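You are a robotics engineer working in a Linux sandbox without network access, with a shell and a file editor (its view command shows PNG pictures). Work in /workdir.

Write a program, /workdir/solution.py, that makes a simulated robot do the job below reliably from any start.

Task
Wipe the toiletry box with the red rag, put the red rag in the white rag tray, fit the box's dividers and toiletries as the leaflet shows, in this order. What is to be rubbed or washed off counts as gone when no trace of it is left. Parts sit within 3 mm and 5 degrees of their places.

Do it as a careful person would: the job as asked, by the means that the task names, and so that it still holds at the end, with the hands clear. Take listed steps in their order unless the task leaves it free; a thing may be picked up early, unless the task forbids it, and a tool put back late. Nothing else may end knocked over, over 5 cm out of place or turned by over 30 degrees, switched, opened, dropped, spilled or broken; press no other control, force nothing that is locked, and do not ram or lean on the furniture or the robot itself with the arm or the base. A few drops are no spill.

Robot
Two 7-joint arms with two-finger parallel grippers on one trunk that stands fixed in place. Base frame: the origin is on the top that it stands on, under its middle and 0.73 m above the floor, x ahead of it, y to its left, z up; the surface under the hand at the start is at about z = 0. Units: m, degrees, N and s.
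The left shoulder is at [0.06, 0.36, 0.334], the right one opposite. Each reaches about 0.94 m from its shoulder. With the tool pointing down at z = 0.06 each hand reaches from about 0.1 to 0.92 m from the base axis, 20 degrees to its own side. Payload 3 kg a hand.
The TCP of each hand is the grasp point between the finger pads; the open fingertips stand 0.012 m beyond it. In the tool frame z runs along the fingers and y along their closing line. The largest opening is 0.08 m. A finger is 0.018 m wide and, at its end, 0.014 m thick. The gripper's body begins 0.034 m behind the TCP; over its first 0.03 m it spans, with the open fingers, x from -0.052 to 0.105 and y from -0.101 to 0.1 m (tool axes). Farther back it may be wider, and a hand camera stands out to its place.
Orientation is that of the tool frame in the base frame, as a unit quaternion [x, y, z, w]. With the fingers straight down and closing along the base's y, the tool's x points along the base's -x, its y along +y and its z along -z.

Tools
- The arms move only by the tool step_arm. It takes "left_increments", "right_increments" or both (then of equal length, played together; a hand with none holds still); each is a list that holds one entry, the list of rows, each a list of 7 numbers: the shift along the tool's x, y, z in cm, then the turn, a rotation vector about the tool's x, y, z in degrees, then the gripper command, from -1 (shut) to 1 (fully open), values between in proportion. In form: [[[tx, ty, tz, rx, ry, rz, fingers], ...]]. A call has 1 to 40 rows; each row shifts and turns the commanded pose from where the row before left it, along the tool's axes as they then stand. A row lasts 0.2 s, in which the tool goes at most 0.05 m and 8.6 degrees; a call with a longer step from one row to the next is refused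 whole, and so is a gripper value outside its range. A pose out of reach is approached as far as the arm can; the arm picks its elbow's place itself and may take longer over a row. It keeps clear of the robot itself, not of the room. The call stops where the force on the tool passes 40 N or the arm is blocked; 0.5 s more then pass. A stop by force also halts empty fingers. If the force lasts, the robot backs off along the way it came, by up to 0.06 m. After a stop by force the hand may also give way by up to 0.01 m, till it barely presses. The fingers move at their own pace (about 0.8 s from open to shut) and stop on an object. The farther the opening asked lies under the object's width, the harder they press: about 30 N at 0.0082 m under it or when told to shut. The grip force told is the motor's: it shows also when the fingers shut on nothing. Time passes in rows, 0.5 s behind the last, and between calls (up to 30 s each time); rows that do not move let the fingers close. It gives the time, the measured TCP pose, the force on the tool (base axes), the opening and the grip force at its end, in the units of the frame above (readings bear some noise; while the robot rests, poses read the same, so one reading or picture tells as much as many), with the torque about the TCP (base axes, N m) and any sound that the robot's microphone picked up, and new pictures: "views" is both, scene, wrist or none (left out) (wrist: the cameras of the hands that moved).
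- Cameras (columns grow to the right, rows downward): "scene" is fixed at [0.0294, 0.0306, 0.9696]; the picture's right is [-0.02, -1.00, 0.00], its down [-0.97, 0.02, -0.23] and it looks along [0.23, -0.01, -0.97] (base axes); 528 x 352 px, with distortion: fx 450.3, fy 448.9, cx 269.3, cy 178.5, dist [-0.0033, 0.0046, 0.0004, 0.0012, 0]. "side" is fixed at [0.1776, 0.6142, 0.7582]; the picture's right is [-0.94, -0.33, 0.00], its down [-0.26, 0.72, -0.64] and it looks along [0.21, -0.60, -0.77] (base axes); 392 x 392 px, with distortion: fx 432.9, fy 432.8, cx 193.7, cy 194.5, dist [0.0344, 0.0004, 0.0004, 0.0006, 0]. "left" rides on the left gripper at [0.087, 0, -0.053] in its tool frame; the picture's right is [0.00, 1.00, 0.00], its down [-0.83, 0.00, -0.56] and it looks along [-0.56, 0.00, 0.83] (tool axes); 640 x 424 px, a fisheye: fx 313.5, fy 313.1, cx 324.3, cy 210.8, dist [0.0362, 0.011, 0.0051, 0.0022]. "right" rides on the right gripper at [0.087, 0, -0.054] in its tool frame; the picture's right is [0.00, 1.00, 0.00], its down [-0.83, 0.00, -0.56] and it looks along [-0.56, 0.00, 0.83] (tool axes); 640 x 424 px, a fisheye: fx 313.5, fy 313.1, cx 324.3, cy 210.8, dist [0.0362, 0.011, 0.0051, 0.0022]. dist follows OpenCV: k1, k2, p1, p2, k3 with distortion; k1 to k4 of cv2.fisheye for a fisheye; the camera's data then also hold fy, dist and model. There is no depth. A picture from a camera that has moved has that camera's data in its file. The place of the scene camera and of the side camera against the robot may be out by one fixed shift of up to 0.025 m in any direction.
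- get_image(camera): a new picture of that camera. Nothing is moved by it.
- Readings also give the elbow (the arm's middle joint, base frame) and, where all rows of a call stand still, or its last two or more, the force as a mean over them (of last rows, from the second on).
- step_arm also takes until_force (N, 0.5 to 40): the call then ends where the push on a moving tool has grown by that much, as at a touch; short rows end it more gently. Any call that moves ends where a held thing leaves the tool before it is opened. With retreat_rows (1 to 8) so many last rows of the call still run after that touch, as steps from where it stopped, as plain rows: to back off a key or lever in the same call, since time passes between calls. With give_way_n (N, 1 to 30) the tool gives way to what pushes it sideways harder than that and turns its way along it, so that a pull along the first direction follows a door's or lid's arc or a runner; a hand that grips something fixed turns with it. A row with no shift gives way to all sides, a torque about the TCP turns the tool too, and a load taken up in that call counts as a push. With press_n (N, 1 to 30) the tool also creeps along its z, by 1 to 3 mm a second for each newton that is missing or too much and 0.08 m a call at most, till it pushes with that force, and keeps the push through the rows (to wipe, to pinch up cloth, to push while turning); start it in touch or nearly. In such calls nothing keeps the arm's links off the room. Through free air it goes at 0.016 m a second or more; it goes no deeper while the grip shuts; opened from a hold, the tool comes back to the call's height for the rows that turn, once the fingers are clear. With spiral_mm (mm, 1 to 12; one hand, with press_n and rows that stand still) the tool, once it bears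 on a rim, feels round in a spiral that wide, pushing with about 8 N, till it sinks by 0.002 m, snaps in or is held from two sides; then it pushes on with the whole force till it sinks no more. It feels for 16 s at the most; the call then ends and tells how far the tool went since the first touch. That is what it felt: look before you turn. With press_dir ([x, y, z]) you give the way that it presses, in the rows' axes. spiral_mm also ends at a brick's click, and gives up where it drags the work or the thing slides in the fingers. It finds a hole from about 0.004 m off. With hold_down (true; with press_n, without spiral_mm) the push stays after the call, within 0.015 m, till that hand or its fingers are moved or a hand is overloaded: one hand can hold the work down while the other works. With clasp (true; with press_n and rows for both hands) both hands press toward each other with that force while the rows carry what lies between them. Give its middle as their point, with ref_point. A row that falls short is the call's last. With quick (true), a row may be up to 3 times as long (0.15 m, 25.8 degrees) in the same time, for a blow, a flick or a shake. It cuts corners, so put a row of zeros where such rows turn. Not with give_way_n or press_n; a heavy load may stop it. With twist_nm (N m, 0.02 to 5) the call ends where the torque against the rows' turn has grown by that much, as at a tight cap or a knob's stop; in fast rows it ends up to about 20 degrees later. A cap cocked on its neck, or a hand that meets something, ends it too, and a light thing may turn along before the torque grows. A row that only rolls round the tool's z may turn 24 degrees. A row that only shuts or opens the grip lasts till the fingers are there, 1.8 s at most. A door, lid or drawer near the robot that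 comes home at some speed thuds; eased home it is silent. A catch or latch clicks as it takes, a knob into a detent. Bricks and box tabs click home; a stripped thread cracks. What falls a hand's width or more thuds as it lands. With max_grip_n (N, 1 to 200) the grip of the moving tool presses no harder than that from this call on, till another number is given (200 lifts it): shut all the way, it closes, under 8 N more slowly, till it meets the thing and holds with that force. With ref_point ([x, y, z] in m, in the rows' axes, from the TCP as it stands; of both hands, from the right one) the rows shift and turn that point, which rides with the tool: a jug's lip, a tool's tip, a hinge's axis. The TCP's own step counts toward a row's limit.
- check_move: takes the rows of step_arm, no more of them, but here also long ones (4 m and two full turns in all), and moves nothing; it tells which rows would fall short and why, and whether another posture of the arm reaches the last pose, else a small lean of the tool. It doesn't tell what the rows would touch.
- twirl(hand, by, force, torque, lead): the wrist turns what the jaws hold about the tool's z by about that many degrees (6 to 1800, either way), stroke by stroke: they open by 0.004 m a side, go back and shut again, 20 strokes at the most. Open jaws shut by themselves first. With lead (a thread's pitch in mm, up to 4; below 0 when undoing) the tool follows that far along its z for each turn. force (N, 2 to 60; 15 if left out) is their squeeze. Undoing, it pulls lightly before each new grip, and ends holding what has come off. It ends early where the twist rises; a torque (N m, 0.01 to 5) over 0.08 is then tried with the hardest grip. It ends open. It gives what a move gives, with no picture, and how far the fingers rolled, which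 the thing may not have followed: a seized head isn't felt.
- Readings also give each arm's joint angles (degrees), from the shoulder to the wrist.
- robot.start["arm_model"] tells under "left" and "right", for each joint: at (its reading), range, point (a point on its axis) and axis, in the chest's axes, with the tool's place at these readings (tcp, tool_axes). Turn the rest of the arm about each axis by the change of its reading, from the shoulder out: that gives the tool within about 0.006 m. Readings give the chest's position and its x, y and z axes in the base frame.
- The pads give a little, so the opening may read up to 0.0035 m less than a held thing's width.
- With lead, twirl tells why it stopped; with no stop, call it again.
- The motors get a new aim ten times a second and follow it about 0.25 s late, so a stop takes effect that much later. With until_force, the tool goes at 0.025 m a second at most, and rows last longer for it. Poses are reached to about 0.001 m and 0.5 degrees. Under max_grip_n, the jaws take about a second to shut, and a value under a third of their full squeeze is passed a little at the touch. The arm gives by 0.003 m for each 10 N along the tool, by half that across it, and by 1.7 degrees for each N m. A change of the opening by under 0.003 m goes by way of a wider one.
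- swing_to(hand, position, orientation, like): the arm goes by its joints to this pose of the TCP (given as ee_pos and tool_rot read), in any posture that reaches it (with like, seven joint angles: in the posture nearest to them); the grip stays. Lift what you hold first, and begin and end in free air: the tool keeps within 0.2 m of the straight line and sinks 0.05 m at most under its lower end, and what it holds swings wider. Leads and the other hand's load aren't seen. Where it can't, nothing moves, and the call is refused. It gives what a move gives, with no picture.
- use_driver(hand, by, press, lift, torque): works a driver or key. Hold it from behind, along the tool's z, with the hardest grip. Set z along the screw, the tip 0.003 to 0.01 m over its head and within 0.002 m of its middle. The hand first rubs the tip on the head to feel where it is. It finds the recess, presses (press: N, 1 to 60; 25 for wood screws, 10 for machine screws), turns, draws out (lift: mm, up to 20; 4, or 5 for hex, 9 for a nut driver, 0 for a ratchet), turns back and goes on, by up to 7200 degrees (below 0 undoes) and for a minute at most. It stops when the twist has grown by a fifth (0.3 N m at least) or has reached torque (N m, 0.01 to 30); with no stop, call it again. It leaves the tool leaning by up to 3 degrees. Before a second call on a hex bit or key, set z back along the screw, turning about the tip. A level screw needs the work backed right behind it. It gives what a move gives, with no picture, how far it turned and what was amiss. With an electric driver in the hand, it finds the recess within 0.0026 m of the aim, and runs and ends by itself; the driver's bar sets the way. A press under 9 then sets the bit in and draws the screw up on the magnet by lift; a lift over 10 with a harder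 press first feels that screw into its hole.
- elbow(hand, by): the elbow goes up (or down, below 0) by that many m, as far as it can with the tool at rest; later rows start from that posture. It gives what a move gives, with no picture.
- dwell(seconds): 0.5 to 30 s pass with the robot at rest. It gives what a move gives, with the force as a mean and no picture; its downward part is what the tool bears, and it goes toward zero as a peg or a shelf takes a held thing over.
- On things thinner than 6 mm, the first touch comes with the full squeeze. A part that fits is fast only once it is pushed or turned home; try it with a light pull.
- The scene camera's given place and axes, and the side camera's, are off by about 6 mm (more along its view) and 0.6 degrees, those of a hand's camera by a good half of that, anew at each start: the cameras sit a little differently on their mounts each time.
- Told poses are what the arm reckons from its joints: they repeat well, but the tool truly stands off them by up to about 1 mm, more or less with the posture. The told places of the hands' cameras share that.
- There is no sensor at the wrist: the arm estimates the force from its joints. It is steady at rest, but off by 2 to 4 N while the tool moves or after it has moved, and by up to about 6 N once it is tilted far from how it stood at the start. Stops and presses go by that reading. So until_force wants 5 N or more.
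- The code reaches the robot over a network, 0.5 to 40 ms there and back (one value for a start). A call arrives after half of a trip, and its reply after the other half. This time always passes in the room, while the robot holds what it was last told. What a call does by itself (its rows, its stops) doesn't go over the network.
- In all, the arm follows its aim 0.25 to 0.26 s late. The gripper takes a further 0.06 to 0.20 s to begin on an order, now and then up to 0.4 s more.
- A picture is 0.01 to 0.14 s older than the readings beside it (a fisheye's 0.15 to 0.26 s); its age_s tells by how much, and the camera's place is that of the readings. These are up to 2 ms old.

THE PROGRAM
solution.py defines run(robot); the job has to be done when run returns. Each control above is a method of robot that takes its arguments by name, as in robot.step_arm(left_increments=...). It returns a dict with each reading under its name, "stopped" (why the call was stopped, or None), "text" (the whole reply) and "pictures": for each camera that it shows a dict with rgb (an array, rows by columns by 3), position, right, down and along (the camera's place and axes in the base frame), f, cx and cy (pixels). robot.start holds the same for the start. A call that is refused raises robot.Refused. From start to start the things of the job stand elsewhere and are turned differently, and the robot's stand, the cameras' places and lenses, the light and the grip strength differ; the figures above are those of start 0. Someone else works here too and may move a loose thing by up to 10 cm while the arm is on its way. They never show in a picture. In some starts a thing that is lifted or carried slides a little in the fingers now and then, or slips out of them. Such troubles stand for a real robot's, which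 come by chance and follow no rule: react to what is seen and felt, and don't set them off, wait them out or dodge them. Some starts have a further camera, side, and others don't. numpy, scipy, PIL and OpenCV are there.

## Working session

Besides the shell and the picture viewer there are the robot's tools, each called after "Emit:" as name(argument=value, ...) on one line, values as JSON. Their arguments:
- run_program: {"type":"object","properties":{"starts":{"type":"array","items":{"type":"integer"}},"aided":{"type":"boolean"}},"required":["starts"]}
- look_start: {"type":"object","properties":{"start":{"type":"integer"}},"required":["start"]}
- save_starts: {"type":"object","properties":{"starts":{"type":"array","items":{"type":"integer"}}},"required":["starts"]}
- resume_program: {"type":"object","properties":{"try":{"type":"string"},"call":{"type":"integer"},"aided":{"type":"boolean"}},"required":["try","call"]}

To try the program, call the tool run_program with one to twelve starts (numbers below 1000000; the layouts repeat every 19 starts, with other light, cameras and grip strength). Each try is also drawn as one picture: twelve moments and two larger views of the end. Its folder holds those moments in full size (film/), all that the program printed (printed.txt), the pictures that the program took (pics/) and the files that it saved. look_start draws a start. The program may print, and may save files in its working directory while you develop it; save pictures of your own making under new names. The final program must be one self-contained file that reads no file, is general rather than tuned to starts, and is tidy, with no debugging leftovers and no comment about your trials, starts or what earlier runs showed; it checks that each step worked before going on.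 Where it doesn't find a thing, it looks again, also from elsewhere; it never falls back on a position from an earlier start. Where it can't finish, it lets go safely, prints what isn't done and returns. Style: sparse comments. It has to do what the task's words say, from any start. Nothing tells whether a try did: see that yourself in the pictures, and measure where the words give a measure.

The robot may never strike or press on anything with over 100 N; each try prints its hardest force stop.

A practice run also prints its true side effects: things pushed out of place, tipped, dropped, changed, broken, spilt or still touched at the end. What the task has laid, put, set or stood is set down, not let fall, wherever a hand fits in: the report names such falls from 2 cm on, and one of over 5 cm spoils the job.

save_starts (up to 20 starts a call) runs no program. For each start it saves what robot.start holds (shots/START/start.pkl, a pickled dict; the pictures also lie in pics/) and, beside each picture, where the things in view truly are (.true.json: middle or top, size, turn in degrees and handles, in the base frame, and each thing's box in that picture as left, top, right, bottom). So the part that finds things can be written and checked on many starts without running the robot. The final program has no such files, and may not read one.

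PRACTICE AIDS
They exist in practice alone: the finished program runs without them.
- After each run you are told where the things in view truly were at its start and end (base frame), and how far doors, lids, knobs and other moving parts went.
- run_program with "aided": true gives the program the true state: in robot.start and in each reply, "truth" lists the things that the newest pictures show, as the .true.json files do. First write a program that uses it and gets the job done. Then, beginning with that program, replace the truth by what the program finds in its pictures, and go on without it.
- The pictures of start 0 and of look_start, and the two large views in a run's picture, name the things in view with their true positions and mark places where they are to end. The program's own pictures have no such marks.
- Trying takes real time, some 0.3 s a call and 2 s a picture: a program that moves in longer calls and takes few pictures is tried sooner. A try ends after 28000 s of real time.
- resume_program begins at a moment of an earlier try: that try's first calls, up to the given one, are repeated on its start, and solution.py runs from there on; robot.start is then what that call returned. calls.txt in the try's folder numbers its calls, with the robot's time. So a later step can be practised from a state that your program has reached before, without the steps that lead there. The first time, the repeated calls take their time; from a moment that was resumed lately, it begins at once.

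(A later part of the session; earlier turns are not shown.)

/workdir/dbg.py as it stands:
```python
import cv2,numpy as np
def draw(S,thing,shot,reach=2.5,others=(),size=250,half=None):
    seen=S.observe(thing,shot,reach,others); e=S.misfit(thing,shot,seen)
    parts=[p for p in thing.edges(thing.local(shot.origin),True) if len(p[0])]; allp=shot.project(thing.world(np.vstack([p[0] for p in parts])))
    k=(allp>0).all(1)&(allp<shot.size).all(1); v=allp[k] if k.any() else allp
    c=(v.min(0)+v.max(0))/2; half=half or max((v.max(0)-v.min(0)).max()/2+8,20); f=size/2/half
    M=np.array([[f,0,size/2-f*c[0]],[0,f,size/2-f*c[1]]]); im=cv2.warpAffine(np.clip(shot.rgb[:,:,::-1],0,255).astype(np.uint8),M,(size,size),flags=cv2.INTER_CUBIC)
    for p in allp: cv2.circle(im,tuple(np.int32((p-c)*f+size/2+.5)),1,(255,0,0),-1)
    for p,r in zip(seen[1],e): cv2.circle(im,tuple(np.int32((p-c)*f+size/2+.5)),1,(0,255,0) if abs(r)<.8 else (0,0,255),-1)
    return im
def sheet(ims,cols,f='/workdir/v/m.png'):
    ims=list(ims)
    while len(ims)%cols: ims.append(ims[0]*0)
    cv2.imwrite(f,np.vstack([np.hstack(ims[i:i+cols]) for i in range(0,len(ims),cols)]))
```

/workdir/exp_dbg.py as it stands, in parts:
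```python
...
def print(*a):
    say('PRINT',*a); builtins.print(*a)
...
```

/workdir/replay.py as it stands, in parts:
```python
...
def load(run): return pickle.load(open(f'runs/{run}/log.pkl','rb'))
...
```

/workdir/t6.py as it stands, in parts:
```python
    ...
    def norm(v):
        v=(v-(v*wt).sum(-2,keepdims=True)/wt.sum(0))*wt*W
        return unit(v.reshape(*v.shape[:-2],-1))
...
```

```bash
cd /workdir; ls runs | tail -25; grep -n "PRINT" runs/021_*start4/trace.txt; grep -n -A45 "dust_left" runs/021_*start4/trace.txt | cut -c1-210 | head -90
```

```text
020_start26
020_start27
020_start28
020_start29
020_start30
021_start19
021_start2
021_start22
021_start23
021_start24
021_start25
021_start27
021_start29
021_start30
021_start35
021_start4
021_start5
022_start1
022_start10
022_start12
022_start13
022_start14
022_start15
022_start8
022_start9
94:PRINT Trying again: stopped in row 7 (right hand): the force on the tool passed its limit at 40 N (the readings are from after the stop); the commanded pose is now the measured one
109:PRINT Trying again: the first short divider slid in the fingers
46:     dust_left  -> 0.07514405 
47-t154   play right 3 {'until_force': 10} [208.8 142.8  39.8] F [-0.6  0.7  0.9] w2.9 
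48-t155   play right 1 {'until_force': 6} [208.3 143.   21. ] F [-1.3  1.   3. ] w2.9 stopped in row 1 (right hand): the force on the tool changed by as much as was asked; the 
49-t160   play right 19 {'press_n': 5.5} [171.1 154.2  20.6] F [-0.3  2.   4.6] w2.9 
50-t164   play right 20 {'press_n': 5.5} [199.5 122.8  20.5] F [ 1.  -1.   4.9] w2.9 
51-t168   play right 20 {'press_n': 5.5} [240.  140.6  20.9] F [-0.6  0.4  3.6] w2.9 
52-t173   play right 19 {'press_n': 5.5} [203.9 142.1  20.9] F [-0.9  1.6  3.6] w2.9 
53-t185 snap 10 look_at<view left [242.5 159.3 207.7] [24. 34.  0.] w79.9 
54-     confirm toiletry box   -> True err [-0.7 -0.6 -0. ] yaw -0.0 tilt 0/0
55-     locate toiletry box   -> True err [-0.7 -0.6 -0. ] yaw -0.0 tilt 0/0
56-     confirm first short divider   -> True err [-1.2  0.1 -0.3] yaw 0.1 tilt 0/0
57-     locate first short divider   -> True err [-1.2  0.1 -0.3] yaw 0.1 tilt 0/0
58-     confirm second short divider   -> True err [-1.4  0.6  0.1] yaw 0.1 tilt 0/0
59-     locate second short divider   -> True err [-1.4  0.6  0.1] yaw 0.1 tilt 0/0
60-     confirm long divider   -> True err [-1.3  0.2 -0.6] yaw 0.2 tilt 0/0
61-     locate long divider   -> True err [-1.3  0.2 -0.6] yaw 0.2 tilt 0/0
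62:     dust_left  -> 0.06580326 
63-t188 snap 11 look_at<view left [462.9 390.7 206. ] [54. 34.  0.] w79.9 
64-     confirm rag tray   -> True -
65-     locate rag tray   -> True 
66-t205   play right 3 {'until_force': 10} [438.  357.6  31.2] F [-0.7  0.9 -0.5] w2.7 
67-t211 snap 12 look_at<view right [396.2 359.9 208.1] [177.6  34.    0. ] w39.8 
68-     confirm rag tray   -> True -
69-     locate rag tray   -> True 
70-     locate rag  -> True 
71-     is_stowed  -> True 
72-===== first short divider
73-t219 snap 13 look_at<view right [273.9  -7.8 208.5] [ 4.1 34.   0. ] w39.8 
74-     confirm first short divider   -> True err [-2.8  0.6 -0.4] yaw 0.1 tilt 0/0
75-     locate first short divider   -> True err [-2.8  0.6 -0.4] yaw 0.1 tilt 0/0
76-     confirm toiletry box   -> True err [-2.7 -0.3 -1. ] yaw 0.0 tilt 0/0
77-     locate toiletry box   -> True err [-2.7 -0.3 -1. ] yaw 0.0 tilt 0/0
78-     confirm second short divider   -> True err [-3.   0.4 -0.3] yaw 0.1 tilt 0/0
79-     locate second short divider   -> True err [-3.   0.4 -0.3] yaw 0.1 tilt 0/0
80-     confirm toner bottle   -> True err [-3.   0.9 -0.3] yaw 2.0 tilt 0/0
81-     locate toner bottle   -> True err [-3.   0.9 -0.3] yaw 2.0 tilt 0/0
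82-t221 snap 14 pick<fit right [231.1 -12.6  81.8] [4.1 0.  0. ] w23.8 
83-     confirm first short divider  -> True err [-2.8  1.4 -0. ] yaw 0.2 tilt 0/0
84-t224   play right 1 {'until_force': 12} [231.5 -10.2  36.1] F [-0.1  0.   1.3] w23.8 
85-t227 snap 15 grasp<pick right [230.6 -10.1  36.5] [4.2 0.  0. ] w5.8 HELD first short divider err [-2.9 -0.1 -0. ] yaw 0.2 tilt 0/0
86-t233 snap 16 sight<bring right [233.7 128.9 183.5] [69.   0.  -0.1] w5.8 HELD first short divider err [-1.  -2.6 -0. ] yaw -0.0 tilt 0/0
87-     update  -> True err [-1.  -2.6 -0. ] yaw -0.0 tilt 0/0 off [0. 0. 0.]
88-     confirm toiletry box    -> True err [-2.4 -0.5 -0.6] yaw -0.2 tilt 0/0
89-t237   play right 2 {'until_force': 10} [233.9 125.6 118.9] F [-0.3  1.4 -0.5] w5.8 
90-t237 snap 17 sight<bring right [233.9 125.6 118.9] [68.8 -0.  -0.2] w5.8 HELD first short divider err [-0.8 -1.9  0.4] yaw -0.1 tilt 0/0
91-     update  -> True err [-0.8 -1.9  0.4] yaw -0.1 tilt 0/0 off [-0.  0.  0.]
92-     confirm toiletry box    -> True err [-2.3  0.4 -1.7] yaw -0.2 tilt 0/0
93-t258   play right 7 {} [234.9 131.2  72.1] F [-1.3 -0.4  2.7] w5.8 stopped in row 7 (right hand): the force on the tool passed its limit at 40 N (the reading
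94-PRINT Trying again: stopped in row 7 (right hand): the force on the tool passed its limit at 40 N (the readings are from after the stop); the commanded pose is now the measured one
95-===== first short divider
96-t262 snap 18 sight<bring right [234.3 130.3 182.5] [68.8  0.  -0.1] w5.8 HELD first short divider err [-0.5 -2.2 -6. ] yaw -0.5 tilt 0/0
97-     update  -> True err [-0.5 -2.2 -1. ] yaw -0.5 tilt 0/0 off [-0. -0. -5.]
98-     confirm toiletry box    -> True err [-2.6  0.3 -0.5] yaw -0.6 tilt 0/0
99-t266   play right 2 {'until_force': 10} [235.4 128.7 113.9] F [-0.7  1.1  0.3] w5.8 
100-t266 snap 19 sight<bring right [235.4 128.7 113.9] [69.4  0.  -0.2] w5.8 HELD first short divider err [-0.4 -1.8 -1.6] yaw -0.5 tilt 1/0
101-     update  -> True err [-0.4 -1.8 -1.6] yaw -0.5 tilt 1/0 off [-0.  0. -5.]
102-     confirm toiletry box    -> True err [-2.7  0.6 -1.3] yaw -0.6 tilt 0/0
103-t286 snap 20 sight<feel_in right [236.1 132.3  64.2] [69.4  0.  -0.1] w5.8 HELD first short divider err [-0.7 -2.2 -1.3] yaw 0.4 tilt 7/0
104-     update  -> False err [-1.1 -3.3 -3.3] yaw 0.4 tilt 7/10 off [ 0.5  0.  -3. ]
105-t298   play right 2 {'until_force': 6} [399.3 189.6  29.4] F [-1.5  0.9  0.5] w5.8 
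106-t300   play right 3 {'until_force': 14, 'max_grip_n': 6} [400.5 190.   22.8] F [-2.1  1.7  1.8] w5.9 
107-t301   play right 1 {'max_grip_n': 200} [400.7 189.9  23. ] F [-1.6  0.8  0.9] w5.8 
```

```bash
cd /workdir; cat > t18.py <<'E'
import pickle,glob,numpy as np
for d in sorted(glob.glob('runs/01[6-9]_*')+glob.glob('runs/02*')):
    try: L=pickle.load(open(d+'/log.pkl','rb'))
    except Exception as e: continue
    last={}; out=[]; held=set()
    for e in L:
        if e.get('load'): held.add(e['load'].replace('first ','').replace('second ',''))
        for t in e['truth'] or []:
            if 'centre' not in t: continue
            n=t['name']; c=np.array(t['centre'])
            if 'short' in n: continue
            if n in last and np.linalg.norm(c-last[n][0])>0.015 and not any(n in h for h in held) and 'rag' != n[-3:] and c[2]<0.09:
                out.append('%s %s->%s t%.0f-%.0f yaw %.0f'%(n,(last[n][0][:2]*1e3).round(),(c[:2]*1e3).round(),last[n][1],e.get('clock',0),t['yaw']-last[n][2]))
            last[n]=c,e.get('clock',0),t['yaw']
    print(d[5:],out[:2])
E
python3 t18.py 2>&1 | cut -c1-220
```

```text
Traceback (most recent call last):
  File "/workdir/t18.py", line 14, in <module>
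    last[n]=c,e.get('clock',0),t['yaw']
                               ~^^^^^^^
KeyError: 'yaw'
```

```bash
cd /workdir; sed -i "s/t\['yaw'\]/t.get('yaw',0)/g" t18.py; python3 t18.py 2>&1 | cut -c1-220
```

```text
016_start1 ['ring peg [ 385. -320.]->[ 385. -360.] t6-6 yaw 0', 'tall side [ 240. -330.]->[ 240. -370.] t6-6 yaw 0']
016_start15 ['tall side [ 290. -380.]->[ 290. -420.] t7-7 yaw 0', 'ring peg [ 435. -370.]->[ 435. -410.] t7-7 yaw 0']
016_start5 ['tall side [ 290. -280.]->[ 290. -320.] t7-7 yaw 0', 'ring peg [ 435. -270.]->[ 435. -310.] t7-7 yaw 0']
016_start9 ['tall side [ 290. -280.]->[ 290. -320.] t7-7 yaw 0', 'ring peg [ 435. -270.]->[ 435. -310.] t7-7 yaw 0']
017_start1 ['ring peg [ 385. -320.]->[ 385. -360.] t6-6 yaw 0', 'tall side [ 240. -330.]->[ 240. -370.] t6-6 yaw 0']
017_start5 ['tall side [ 290. -280.]->[ 290. -320.] t7-7 yaw 0', 'ring peg [ 435. -270.]->[ 435. -310.] t7-7 yaw 0']
018_start1 ['ring peg [ 385. -320.]->[ 385. -360.] t6-6 yaw 0', 'tall side [ 240. -330.]->[ 240. -370.] t6-6 yaw 0']
018_start5 ['tall side [ 290. -280.]->[ 290. -320.] t7-7 yaw 0', 'ring peg [ 435. -270.]->[ 435. -310.] t7-7 yaw 0']
018_start9 ['tall side [ 290. -280.]->[ 290. -320.] t7-7 yaw 0', 'ring peg [ 435. -270.]->[ 435. -310.] t7-7 yaw 0']
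019_start1 ['ring peg [ 385. -320.]->[ 385. -360.] t6-6 yaw 0', 'tall side [ 240. -330.]->[ 240. -370.] t6-6 yaw 0']
019_start2 ['tall side [ 290. -380.]->[ 290. -420.] t8-8 yaw 0', 'ring peg [ 435. -370.]->[ 435. -410.] t8-8 yaw 0']
019_start3 ['tall side [ 290. -380.]->[ 290. -420.] t7-7 yaw 0', 'ring peg [ 435. -370.]->[ 435. -410.] t7-7 yaw 0']
019_start4 ['tall side [ 290. -280.]->[ 290. -320.] t7-7 yaw 0', 'ring peg [ 435. -270.]->[ 435. -310.] t7-7 yaw 0']
019_start5 ['tall side [ 290. -280.]->[ 290. -320.] t7-7 yaw 0', 'ring peg [ 435. -270.]->[ 435. -310.] t7-7 yaw 0']
019_start8 ['tall side [ 290. -380.]->[ 290. -420.] t7-7 yaw 0', 'ring peg [ 435. -370.]->[ 435. -410.] t7-7 yaw 0']
020_start19 ['ring peg [ 385. -370.]->[ 385. -410.] t7-7 yaw 0', 'tall side [ 240. -380.]->[ 240. -420.] t7-7 yaw 0']
020_start20 ['ring peg [ 385. -320.]->[ 385. -360.] t7-7 yaw 0', 'tall side [ 240. -330.]->[ 240. -370.] t7-7 yaw 0']
020_start21 ['tall side [ 290. -380.]->[ 290. -420.] t7-7 yaw 0', 'ring peg [ 435. -370.]->[ 435. -410.] t7-7 yaw 0']
020_start22 ['tall side [ 290. -380.]->[ 290. -420.] t7-7 yaw 0', 'ring peg [ 435. -370.]->[ 435. -410.] t7-7 yaw 0']
020_start23 ['tall side [ 290. -280.]->[ 290. -320.] t6-6 yaw 0', 'ring peg [ 435. -270.]->[ 435. -310.] t6-6 yaw 0']
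020_start24 ['tall side [ 290. -280.]->[ 290. -320.] t7-7 yaw 0', 'ring peg [ 435. -270.]->[ 435. -310.] t7-7 yaw 0']
020_start25 ['tall side [ 290. -280.]->[ 290. -320.] t6-6 yaw 0', 'ring peg [ 435. -270.]->[ 435. -310.] t6-6 yaw 0']
020_start26 ['tall side [ 290. -380.]->[ 290. -420.] t8-8 yaw 0', 'ring peg [ 435. -370.]->[ 435. -410.] t8-8 yaw 0']
020_start27 ['tall side [ 290. -380.]->[ 290. -420.] t8-8 yaw 0', 'ring peg [ 435. -370.]->[ 435. -410.] t8-8 yaw 0']
020_start28 ['tall side [ 290. -280.]->[ 290. -320.] t7-7 yaw 0', 'ring peg [ 435. -270.]->[ 435. -310.] t7-7 yaw 0']
020_start29 ['tall side [ 290. -280.]->[ 290. -320.] t7-7 yaw 0', 'ring peg [ 435. -270.]->[ 435. -310.] t7-7 yaw 0']
020_start30 ['tall side [ 290. -380.]->[ 290. -420.] t7-7 yaw 0', 'ring peg [ 435. -370.]->[ 435. -410.] t7-7 yaw 0']
021_start19 ['ring peg [ 385. -370.]->[ 385. -410.] t7-7 yaw 0', 'tall side [ 240. -380.]->[ 240. -420.] t7-7 yaw 0']
021_start2 ['tall side [ 290. -380.]->[ 290. -420.] t8-8 yaw 0', 'ring peg [ 435. -370.]->[ 435. -410.] t8-8 yaw 0']
021_start22 ['tall side [ 290. -380.]->[ 290. -420.] t7-7 yaw 0', 'ring peg [ 435. -370.]->[ 435. -410.] t7-7 yaw 0']
021_start23 ['tall side [ 290. -280.]->[ 290. -320.] t6-6 yaw 0', 'ring peg [ 435. -270.]->[ 435. -310.] t6-6 yaw 0']
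021_start24 ['tall side [ 290. -280.]->[ 290. -320.] t7-7 yaw 0', 'ring peg [ 435. -270.]->[ 435. -310.] t7-7 yaw 0']
021_start25 ['tall side [ 290. -280.]->[ 290. -320.] t6-6 yaw 0', 'ring peg [ 435. -270.]->[ 435. -310.] t6-6 yaw 0']
021_start27 ['tall side [ 290. -380.]->[ 290. -420.] t7-7 yaw 0', 'ring peg [ 435. -370.]->[ 435. -410.] t7-7 yaw 0']
021_start29 ['tall side [ 290. -280.]->[ 290. -320.] t7-7 yaw 0', 'ring peg [ 435. -270.]->[ 435. -310.] t7-7 yaw 0']
021_start30 ['tall side [ 290. -380.]->[ 290. -420.] t7-7 yaw 0', 'ring peg [ 435. -370.]->[ 435. -410.] t7-7 yaw 0']
021_start35 ['tall side [ 290. -380.]->[ 290. -420.] t7-7 yaw 0', 'ring peg [ 435. -370.]->[ 435. -410.] t7-7 yaw 0']
021_start4 ['tall side [ 290. -280.]->[ 290. -320.] t7-7 yaw 0', 'ring peg [ 435. -270.]->[ 435. -310.] t7-7 yaw 0']
021_start5 ['tall side [ 290. -280.]->[ 290. -320.] t7-7 yaw 0', 'ring peg [ 435. -270.]->[ 435. -310.] t7-7 yaw 0']
022_start1 ['ring peg [ 385. -320.]->[ 385. -360.] t6-6 yaw 0', 'tall side [ 240. -330.]->[ 240. -370.] t6-6 yaw 0']
022_start10 ['tall side [ 290. -280.]->[ 290. -320.] t7-7 yaw 0', 'ring peg [ 435. -270.]->[ 435. -310.] t7-7 yaw 0']
022_start12 ['tall side [ 290. -380.]->[ 290. -420.] t7-7 yaw 0', 'ring peg [ 435. -370.]->[ 435. -410.] t7-7 yaw 0']
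022_start13 ['tall side [ 290. -380.]->[ 290. -420.] t6-6 yaw 0', 'ring peg [ 435. -370.]->[ 435. -410.] t6-6 yaw 0']
022_start14 ['tall side [ 240. -480.]->[ 240. -520.] t9-18 yaw 0', 'tall side [ 240. -520.]->[ 240. -480.] t18-18 yaw 0']
022_start15 ['tall side [ 290. -380.]->[ 290. -420.] t7-7 yaw 0', 'ring peg [ 435. -370.]->[ 435. -410.] t7-7 yaw 0']
022_start8 ['tall side [ 290. -380.]->[ 290. -420.] t7-7 yaw 0', 'ring peg [ 435. -370.]->[ 435. -410.] t7-7 yaw 0']
022_start9 ['tall side [ 290. -280.]->[ 290. -320.] t7-7 yaw 0', 'ring peg [ 435. -270.]->[ 435. -310.] t7-7 yaw 0']
```

```bash
cd /workdir; sed -i "s/if 'short' in n: continue/if 'short' in n or not any(k in n for k in ('box','rag','long','balm','lotion','toner')): continue/; s/print(d\[5:\],out\[:2\])/out and print(d[5:],out[:2])/; s/ and 'rag' != n\[-3:\]//" t18.py; python3 t18.py 2>&1 | cut -c1-200
```

```text
016_start5 ['red rag [305. 362.]->[299. 402.] t62-69 yaw 0', 'toiletry box [366. 135.]->[337. 249.] t62-69 yaw 6']
017_start1 ['red rag [ 349. -589.]->[395. 322.] t103-126 yaw 0']
017_start5 ['toiletry box [366. 135.]->[306. 100.] t102-108 yaw 1', 'red rag [367. 502.]->[432. 351.] t108-131 yaw 0']
019_start1 ['red rag [ 352. -573.]->[360. 319.] t178-203 yaw 0']
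019_start2 ['red rag [ 332. -582.]->[454. 244.] t182-212 yaw 0']
019_start4 ['toiletry box [205. 142.]->[156. 132.] t53-86 yaw 0']
019_start5 ['red rag [364. 500.]->[438. 345.] t172-201 yaw 0']
019_start8 ['red rag [ 326. -569.]->[434. 247.] t171-201 yaw 0']
020_start19 ['red rag [372. 502.]->[393. 304.] t177-202 yaw 0']
020_start20 ['red rag [ 350. -585.]->[375. 326.] t182-205 yaw 0']
020_start21 ['red rag [ 322. -592.]->[463. 254.] t178-202 yaw 0', 'red rag [380. 502.]->[440. 258.] t237-263 yaw 0']
020_start22 ['red rag [ 332. -568.]->[443. 300.] t177-203 yaw 0']
020_start23 ['red rag [ 346. -588.]->[444. 349.] t190-214 yaw 0']
020_start24 ['red rag [367. 496.]->[433. 351.] t175-204 yaw 0']
020_start25 ['red rag [ 345. -582.]->[469. 395.] t182-211 yaw 0']
020_start26 ['red rag [ 331. -570.]->[443. 243.] t176-205 yaw 0', 'toner bottle [ 272. -288.]->[ 380. -301.] t340-357 yaw 0']
020_start27 ['red rag [ 324. -573.]->[440. 248.] t214-239 yaw 0']
020_start28 ['red rag [ 349. -584.]->[437. 353.] t186-209 yaw 0']
020_start30 ['red rag [ 347. -588.]->[437. 280.] t180-204 yaw 0']
021_start19 ['red rag [364. 504.]->[389. 310.] t174-194 yaw 0']
021_start2 ['red rag [ 332. -569.]->[434. 247.] t183-207 yaw 0']
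021_start22 ['red rag [ 328. -571.]->[435. 310.] t221-246 yaw 0']
021_start23 ['red rag [ 355. -583.]->[433. 346.] t186-210 yaw 0', 'toner bottle [ 187. -229.]->[ 201. -191.] t598-629 yaw -18']
021_start24 ['red rag [365. 500.]->[412. 369.] t175-203 yaw 0', 'red rag [387. 502.]->[434. 371.] t232-260 yaw 0']
021_start25 ['red rag [ 350. -582.]->[457. 385.] t186-215 yaw 0']
021_start27 ['red rag [ 330. -578.]->[443. 252.] t296-321 yaw 0']
021_start29 ['red rag [ 348. -582.]->[443. 352.] t182-205 yaw 0']
021_start30 ['red rag [ 355. -582.]->[437. 281.] t179-207 yaw 0']
021_start35 ['red rag [374. 505.]->[425. 258.] t186-211 yaw 0']
021_start4 ['red rag [ 345. -582.]->[437. 354.] t188-211 yaw 0']
021_start5 ['red rag [373. 510.]->[433. 357.] t174-202 yaw 0']
022_start1 ['toner bottle [ 357. -242.]->[ 275. -118.] t303-316 yaw 322']
022_start10 ['lotion bottle [380.  27.]->[440.  40.] t115-134 yaw -1']
022_start12 ['balm pot [ 192. -289.]->[ 208. -298.] t351-370 yaw 70']
022_start13 ['balm pot [ 408. -281.]->[328. -69.] t354-371 yaw 36']
022_start14 ['lotion bottle [ 132. -220.]->[ 181. -234.] t420-433 yaw -117']
022_start15 ['lotion bottle [ 497. -207.]->[ 546. -268.] t448-468 yaw 36', 'lotion bottle [ 546. -268.]->[323. 383.] t482-517 yaw 277']
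022_start8 ['balm pot [ 272. -311.]->[ 356. -318.] t199-206 yaw -2', 'balm pot [ 367. -319.]->[ 330. -198.] t216-233 yaw 4']
022_start9 ['balm pot [373. -97.]->[430. -94.] t354-372 yaw -45', 'balm pot [430. -94.]->[370. -73.] t382-410 yaw -13']
```

```bash
cd /workdir; cat t17.py | head -60; cat off2.py; cat off.py | head -60
```

```text
from falls import *
from t11 import draw
from dbg import sheet
D=pickle.load(open('v/falls.pkl','rb')); ims=[]; last=None; only=sys.argv[1:]
for (run,i),(kind,name,sc) in D.items():
    if kind!='fall' or (only and f'{run[9:]}:{i}' not in only): continue
    if run!=last: log=load(run); last=run
    w=Watch(FR(0)); w.scene=sc; p=[q for q in sc.parts if q.name==name][0]; p.foot=0
    for q in sc.parts: q.in_holder=False
    idx=[j for j in range(i,min(i+3,len(log))) if 'view' in log[j]['tag']]
    shots=[shot_of(w,log[j]) for j in idx]; t=truth_of(log,name,idx); it=iter(shots)
    if len(shots)<3: print(run,name,'few',[log[j]['tag'] for j in range(i,i+4)]); continue
    w.view=lambda *a,**k:next(it); t0=time.time(); S.DEBUG.clear()
    ok=w.examine(p,p.position,False); tl=np.degrees(np.arccos(p.rotation[2,2]))
    err=(p.world(p.middle)-t['centre'])*1e3 if t else np.zeros(3); bad=not ok or np.linalg.norm(err)>4 or (t and abs(tl-t['tilt'])>5)
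    print(f'{run[9:]}:{i}',name[:8],ok,err.round(1),'tilt %.0f/%s'%(tl,t and t['tilt']),'%.0fs'%(time.time()-t0),'BAD' if bad else '')
    for d in sorted(S.DEBUG,key=lambda d:-d[0]-d[2])[:8 if bad or only else 0]: print('     share %.2f n %d mark %.2f low %.3f pen %.2f'%d[:5],d[5],'tilt %.0f'%np.degrees(np.arccos(d[6][2,2])), t and t['centre'])
    if bad or only: ims+=[cv2.resize(draw(s,p),None,fx=.75,fy=.75) for s in shots]
if ims: sheet(ims,6 if len(ims)>9 else 3)
from off import *
W=pickle.load(open('v/scenes.pkl','rb'))
only=[int(a) for a in sys.argv[1:]]
for s,sc in W.items():
    if only and s not in only: continue
    t0=time.time()
    w=Watch(FR(s)); w.scene=sc; m=Mover(w); wi=Wiping(w,m); f=Fitting(w,m); out=[]; w.look_around=lambda t:out.append('LOOK')
    def aside(th):
        for spot in m.free_spots(th)[:40:4]:
            if m.plan(th,spot,th.yaw):
                out.append('ASIDE %s->%s'%(th.name[:4],spot[:2].round(2))); th.put(spot,th.yaw); return True
        out.append('NOSPOT '+th.name[:4]); return False
    m.set_aside=aside
    try:
        a=wi.choose_arm(); out.append('wipe %s %s'%(a.side[0],[(int(wi.pinch_pose(a)[1]),int(wi.laying_pose(a)[1]),int(wi.strokes(a)[0])) for a in w.arms]))
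    except Trouble as e: out.append('WIPE FAIL %s'%[(int(wi.pinch_pose(a)[1]),int(wi.laying_pose(a)[1]),int(wi.strokes(a)[0]),int(wi.strokes(a,sc.toiletries)[0])) for a in w.arms])
    sc.rag.cells=sc.rag.cells-sc.rag.position+sc.tray.position
    for p in sc.parts:
        try:
            m.clear_way(lambda skip:m.plan(p,*f.target(p),skip),p)
            a,g,pose=m.plan(p,*f.target(p))
            out.append('%s:%s p%d h%.0f g%.0f'%(p.name[:3],a.side[0],pose[4],1e3*(pose[2]-p.position[2]),1e3*sc.clearance(pose[None],g.width+.018,[p])[0]))
        except Trouble: out.append('FAIL '+p.name)
        p.put(*f.target(p)); sc.fitted[p]=(np.array(f.places[p][0]),turn(f.places[p][1]))
    print(s,round(time.time()-t0),' | '.join(out),flush=True)
# offline: scene from the logs, planner checks
import os,sys; os.system('cat src/*.py > t_sol.py')
from data import *
import t_sol as S, time
from t_sol import *
np.set_printoptions(suppress=True,linewidth=220,precision=3)
class FR:
    class Refused(Exception): pass
    def __init__(s,k): s.start=pickle.load(open(f'shots/{k}/start.pkl','rb'))
def build(s,log):
    w=Watch(FR(s)); sh,arms=shots(log,S); sc=w.scene
    use=[sh[k] for k in 's0 s1 s2 box0 box1 lbox0 lbox1'.split()]
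    for x in use: sc.clutter.carve(x)
    sc.box.put(*candidates(sc.box,use[:3],True,count=1)[0][1:]); calibrate(sc.box,use)
    ok=[sc.locate(t,use) for t in (sc.box,sc.tray,sc.rag,sc.long,*sc.shorts,*sc.toiletries)]
    return w,ok
def cmap(sc):
    h=(sc.clutter.shape()*np.arange(1,30)).max(2).astype(float)
    im=cv2.applyColorMap(np.uint8(h*8.5),cv2.COLORMAP_JET); im[h==0]=0
    im=cv2.resize(im,None,fx=3,fy=3,interpolation=cv2.INTER_NEAREST)
    for t in sc.solids():
        for p in t.world(t.surface):
            i,j=((p[:2]-[-.1,-.75])/.01*3+1).astype(int); im[i,j]=255
    for p in sc.rag.cells[::5]:
        i,j=((p[:2]-[-.1,-.75])/.01*3+1).astype(int); im[i,j]=(255,0,255)
    return im[::-1,::-1]
if __name__=='__main__':
    from dbg import sheet
    ims=[];W={}
    for s,log in logs():
        t=time.time(); w,ok=build(s,log); print(s,all(ok) or ok,round(time.time()-t,1)); ims.append(cmap(w.scene)); W[s]=w.scene
    pickle.dump(W,open('v/scenes.pkl','wb')); sheet(ims,3)
```

```bash
cd /workdir; for s in 15 8 14; do echo "--- $s"; grep -n -B9 -A1 -E "PRINT.*(no room to put|no way to carry|did not go into)" runs/022_start$s/trace.txt | cut -c1-200 | head -24; done; echo; grep -n -B12 "PRINT" runs/021_start2/trace.txt | cut -c1-170 | head -40
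```

```text
--- 15
263-     grasp lotion bottle right [ 545. -266.   20.] [-52.   3.  -8.] grip [ 0.  0. 52.] [  0. -90.   0.] w 0.038
264-t487   play right 1 {'until_force': 12} [ 545.6 -266.5   19.7] F [-1.3  0.   1.3] w55.8 
265-     width 37.1 F [-1.4 -0.2  1.2]
266-   check right [  0.54  -0.27   0.2  -52.09   2.97  -8.11] [  0.25   0.39   0.02 -30.33   0.48  -0.4 ] right hand would fall short: row 7, 8, 9, 10 (row 7: the arm would meet the other arm; short 
267-   check right [  0.54  -0.27   0.2  -52.09   2.97  -8.11] [  0.25   0.39   0.02 -30.33   0.48  -0.4 ] right hand would fall short: row 7, 8, 9, 10 (row 7: the arm would meet the other arm; short 
268-   check right [  0.54  -0.27   0.2  -52.09   2.97  -8.11] [  0.25   0.39   0.02 -30.33   0.48  -0.4 ] right hand would fall short: row 7, 8, 9, 10 (row 7: the arm would meet the other arm; short 
269-   check right [  0.54  -0.27   0.2  -52.09   2.97  -8.11] [  0.25   0.39   0.02 -30.33   0.48  -0.4 ] right hand would fall short: row 8, 9, 10, 11 (row 8: the arm would meet the other arm; short
270-   check right [  0.54  -0.27   0.2  -52.09   2.97  -8.11] [  0.25   0.39   0.02 -30.33   0.48  -0.4 ] right hand would fall short: row 9, 10, 11 (row 9: the arm would meet the other arm; short by
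271-   check right [  0.54  -0.27   0.2  -52.09   2.97  -8.11] [  0.25   0.39   0.02 -30.33   0.48  -0.4 ] right hand would fall short: row 9, 10, 11 (row 9: the arm would meet the other arm; short by
272:PRINT Trying again: no room to put the lotion bottle down
273-=== stand up lotion bottle
--- 8
259-   check left [   0.16   -0.24    0.2  -120.    -20.      0.  ] [   0.14    0.02    0.08 -209.75  -19.73    0.65] left hand would fall short: row 1, 2 (row 1: the arm would meet the other arm; sho
260-   check left [   0.16   -0.24    0.2  -120.    -20.      0.  ] [   0.14    0.02    0.08 -209.75  -19.73    0.65] left hand would fall short: row 1, 2 (row 1: the arm would meet the other arm; sho
261-   check left [   0.16   -0.24    0.2  -120.    -20.      0.  ] [   0.14    0.02    0.08 -209.75  -19.73    0.65] left hand would fall short: row 1, 2, 3, 4 (row 1: the arm would meet the other ar
262-   check left [   0.16   -0.24    0.2  -120.    -20.      0.  ] [   0.14    0.02    0.08 -209.75  -19.73    0.65] left hand would fall short: row 1 (row 1: the arm would meet the other arm; short 
263-   check left [   0.16   -0.24    0.2  -120.    -20.      0.  ] [   0.14    0.02    0.08 -209.75  -19.73    0.65] left hand would fall short: row 1, 2 (row 1: the arm would meet the other arm; sho
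264-   check left [   0.16   -0.24    0.2  -120.    -20.      0.  ] [   0.14    0.02    0.08 -209.75  -19.73    0.65] left hand would fall short: row 1, 2 (row 1: the arm would meet the other arm; sho
265-t302   play left 2 {'until_force': 8} [ 500.  -278.7   85.8] F [-0.4 -0.3  1.2] w37.2 
266-t306   play left 6 {'until_force': 6} [ 500.3 -280.    81.9] F [-0.9  0.7  2.5] w37.2 stopped in row 5 (left hand): the force on the tool changed by as much as was asked; the c
267-     put_away  ->  
268:PRINT Trying again: no way to carry the lotion bottle with this hold
269-===== lotion bottle
--- 14
147-t225 snap 30 sight<slide_down left [194.9 -11.7  74.7] [-172.6   10.4    0.1] w5.7 HELD second short divider err [ 0.4 -0.6 -8.6] yaw -0.5 tilt 4/0
148-     update  -> True err [-0.4 -0.7 -7.6] yaw -0.5 tilt 4/3 off [-0.1 -0.  -1. ]
149-     confirm toiletry box    -> True err [-0.2 -1.2 -0.5] yaw 0.1 tilt 0/0
150-t231   play left 24 {'press_n': 7} [195.2 -10.5  62.2] F [-2.1  0.4  7.1] w5.7 
151-     slide_down   -> False 
152-t246   play left 2 {'until_force': 6} [401.1 300.1  42.4] F [1.2 1.8 3. ] w5.7 
153-t248   play left 7 {'until_force': 14, 'max_grip_n': 6} [400.9 299.8  22.6] F [0.8 1.  4.5] w5.7 
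154-t249   play left 1 {'max_grip_n': 200} [401.1 299.9  22.4] F [-1.   0.9  5.9] w5.7 
155-     put_away  ->  
156:PRINT Trying again: the second short divider did not go into its slots
157-===== second short divider

99-t289   play right 2 {'until_force': 10} [277.   35.5 128.9] F [2.7 2.  2.6] w5.8 
100-t289 snap 23 sight<bring right [277.   35.5 128.9] [103.6  10.    0. ] w5.8 HELD second short divider err [ 0.2 -0.8 -0.1] yaw -0.1 tilt 0/0
101-     update  -> True err [ 0.2 -0.8 -0.1] yaw -0.1 tilt 0/0 off [-0. -0.  0.]
102-     confirm toiletry box    -> True err [-1.4  0.1 -0.5] yaw -0.4 tilt 0/0
103-t309 snap 24 sight<feel_in right [278.5  33.5  76.3] [103.7  10.    0.1] w5.8 HELD second short divider err [-0.4 -0.9  0.3] yaw -0.2 tilt 0/0
104-     update  -> True err [-0.4 -0.9  0.3] yaw -0.2 tilt 0/0 off [-0. -0.  0.]
105-     confirm toiletry box    -> True err [-1.6  0.3 -1.3] yaw -0.3 tilt 0/0
106-t312   play right 1 {'until_force': 12} [278.6  33.8  44.1] F [1.4 2.1 5.1] w5.8 
107-     slide_down   -> True 
108-t319   play right 11 {'until_force': 10} [276.5  34.4  64.4] F [0.6 1.3 5.2] w0.0 stopped in row 9 (right hand): the force on the tool changed by as much as was asked
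109-t320   play right 6 {'until_force': 20} [277.   34.6  64.3] F [2.1 1.9 3.7] w0.0 stopped in row 6 (right hand): the force on the tool changed by as much as was asked;
110-     push_home  second short divider -> 0.0023528650585853683 
111:PRINT Trying again: the second short divider is not home
--
271-     confirm toiletry box    -> False err [-0.8 -0.4  0.5] yaw 0.3 tilt 0/0
272-t627 snap 68 look_at<view right [234.2  66.5 257.7] [103.5  34.    0. ] w34.9 HELD toner bottle err [0.2 0.1 0.7] yaw -0.5 tilt 10/10
273-     confirm toiletry box   -> True err [-1.2 -0.6  0.3] yaw 0.5 tilt 0/0
274-     locate toiletry box   -> True err [-1.2 -0.6  0.3] yaw 0.5 tilt 0/0
275-t629 snap 69 sight<bring right [319.  13. 244.] [103.6  43.9   0.1] w34.9 HELD toner bottle err [-0.3 -0.6  1.4] yaw -0.6 tilt 0/0
276-     confirm toiletry box    -> True err [-1.1 -0.4  0.8] yaw 0.6 tilt 0/0
277-t632   play right 2 {'until_force': 10} [318.7  14.  179.3] F [1.3 0.7 2.5] w34.9 
278-t632 snap 70 sight<bring right [318.7  14.  179.3] [103.8  44.4   0.3] w34.9 HELD toner bottle err [0.4 0.4 1.7] yaw -0.4 tilt 0/0
279-     confirm toiletry box    -> False err [-1.1 -0.4  0.8] yaw 0.6 tilt 0/0
280-t635 snap 71 look_at<view right [234.   66.9 257.1] [103.8  34.    0. ] w34.9 HELD toner bottle err [ 0.  -0.6  1.1] yaw -0.1 tilt 10/10
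281-     confirm toiletry box   -> True err [-0.8 -0.3  0.6] yaw 0.4 tilt 0/1
282-     locate toiletry box   -> True err [-0.8 -0.3  0.6] yaw 0.4 tilt 0/1
283:PRINT Trying again: the box is not where it was
--
305-     confirm toiletry box    -> False err [-1.  -0.5  0.7] yaw 0.3 tilt 0/1
306-t660 snap 80 look_at<view right [234.6  66.7 258.6] [103.6  34.    0. ] w34.9 HELD toner bottle err [0.5 0.3 1.6] yaw -0.4 tilt 10/10
307-     confirm toiletry box   -> True err [-1.1 -0.4 -0. ] yaw 0.4 tilt 0/1
308-     locate toiletry box   -> True err [-1.1 -0.4 -0. ] yaw 0.4 tilt 0/1
309-t662 snap 81 sight<bring right [319.2  13.2 242.9] [103.5  43.9   0.1] w34.9 HELD toner bottle err [-0.1 -0.3  1.3] yaw -0.5 tilt 0/0
310-     confirm toiletry box    -> True err [-0.8 -0.4  1.1] yaw 0.5 tilt 0/1
311-t665   play right 2 {'until_force': 10} [319.6  13.5 179.6] F [1.7 1.8 3.3] w34.9 
312-t665 snap 82 sight<bring right [319.6  13.5 179.6] [103.8  44.5   0.4] w34.9 HELD toner bottle err [ 0.3 -0.3  1. ] yaw -0.6 tilt 1/1
313-     confirm toiletry box    -> False err [-0.8 -0.4  1.1] yaw 0.5 tilt 0/1
314-t668 snap 83 look_at<view right [233.5  67.3 258.3] [103.8  34.    0. ] w34.9 HELD toner bottle err [-0.5 -0.2  1.3] yaw -0.4 tilt 10/10
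315-     confirm toiletry box   -> True err [-1.  -0.7  0.2] yaw 0.4 tilt 0/1
316-     locate toiletry box   -> True err [-1.  -0.7  0.2] yaw 0.4 tilt 0/1
```

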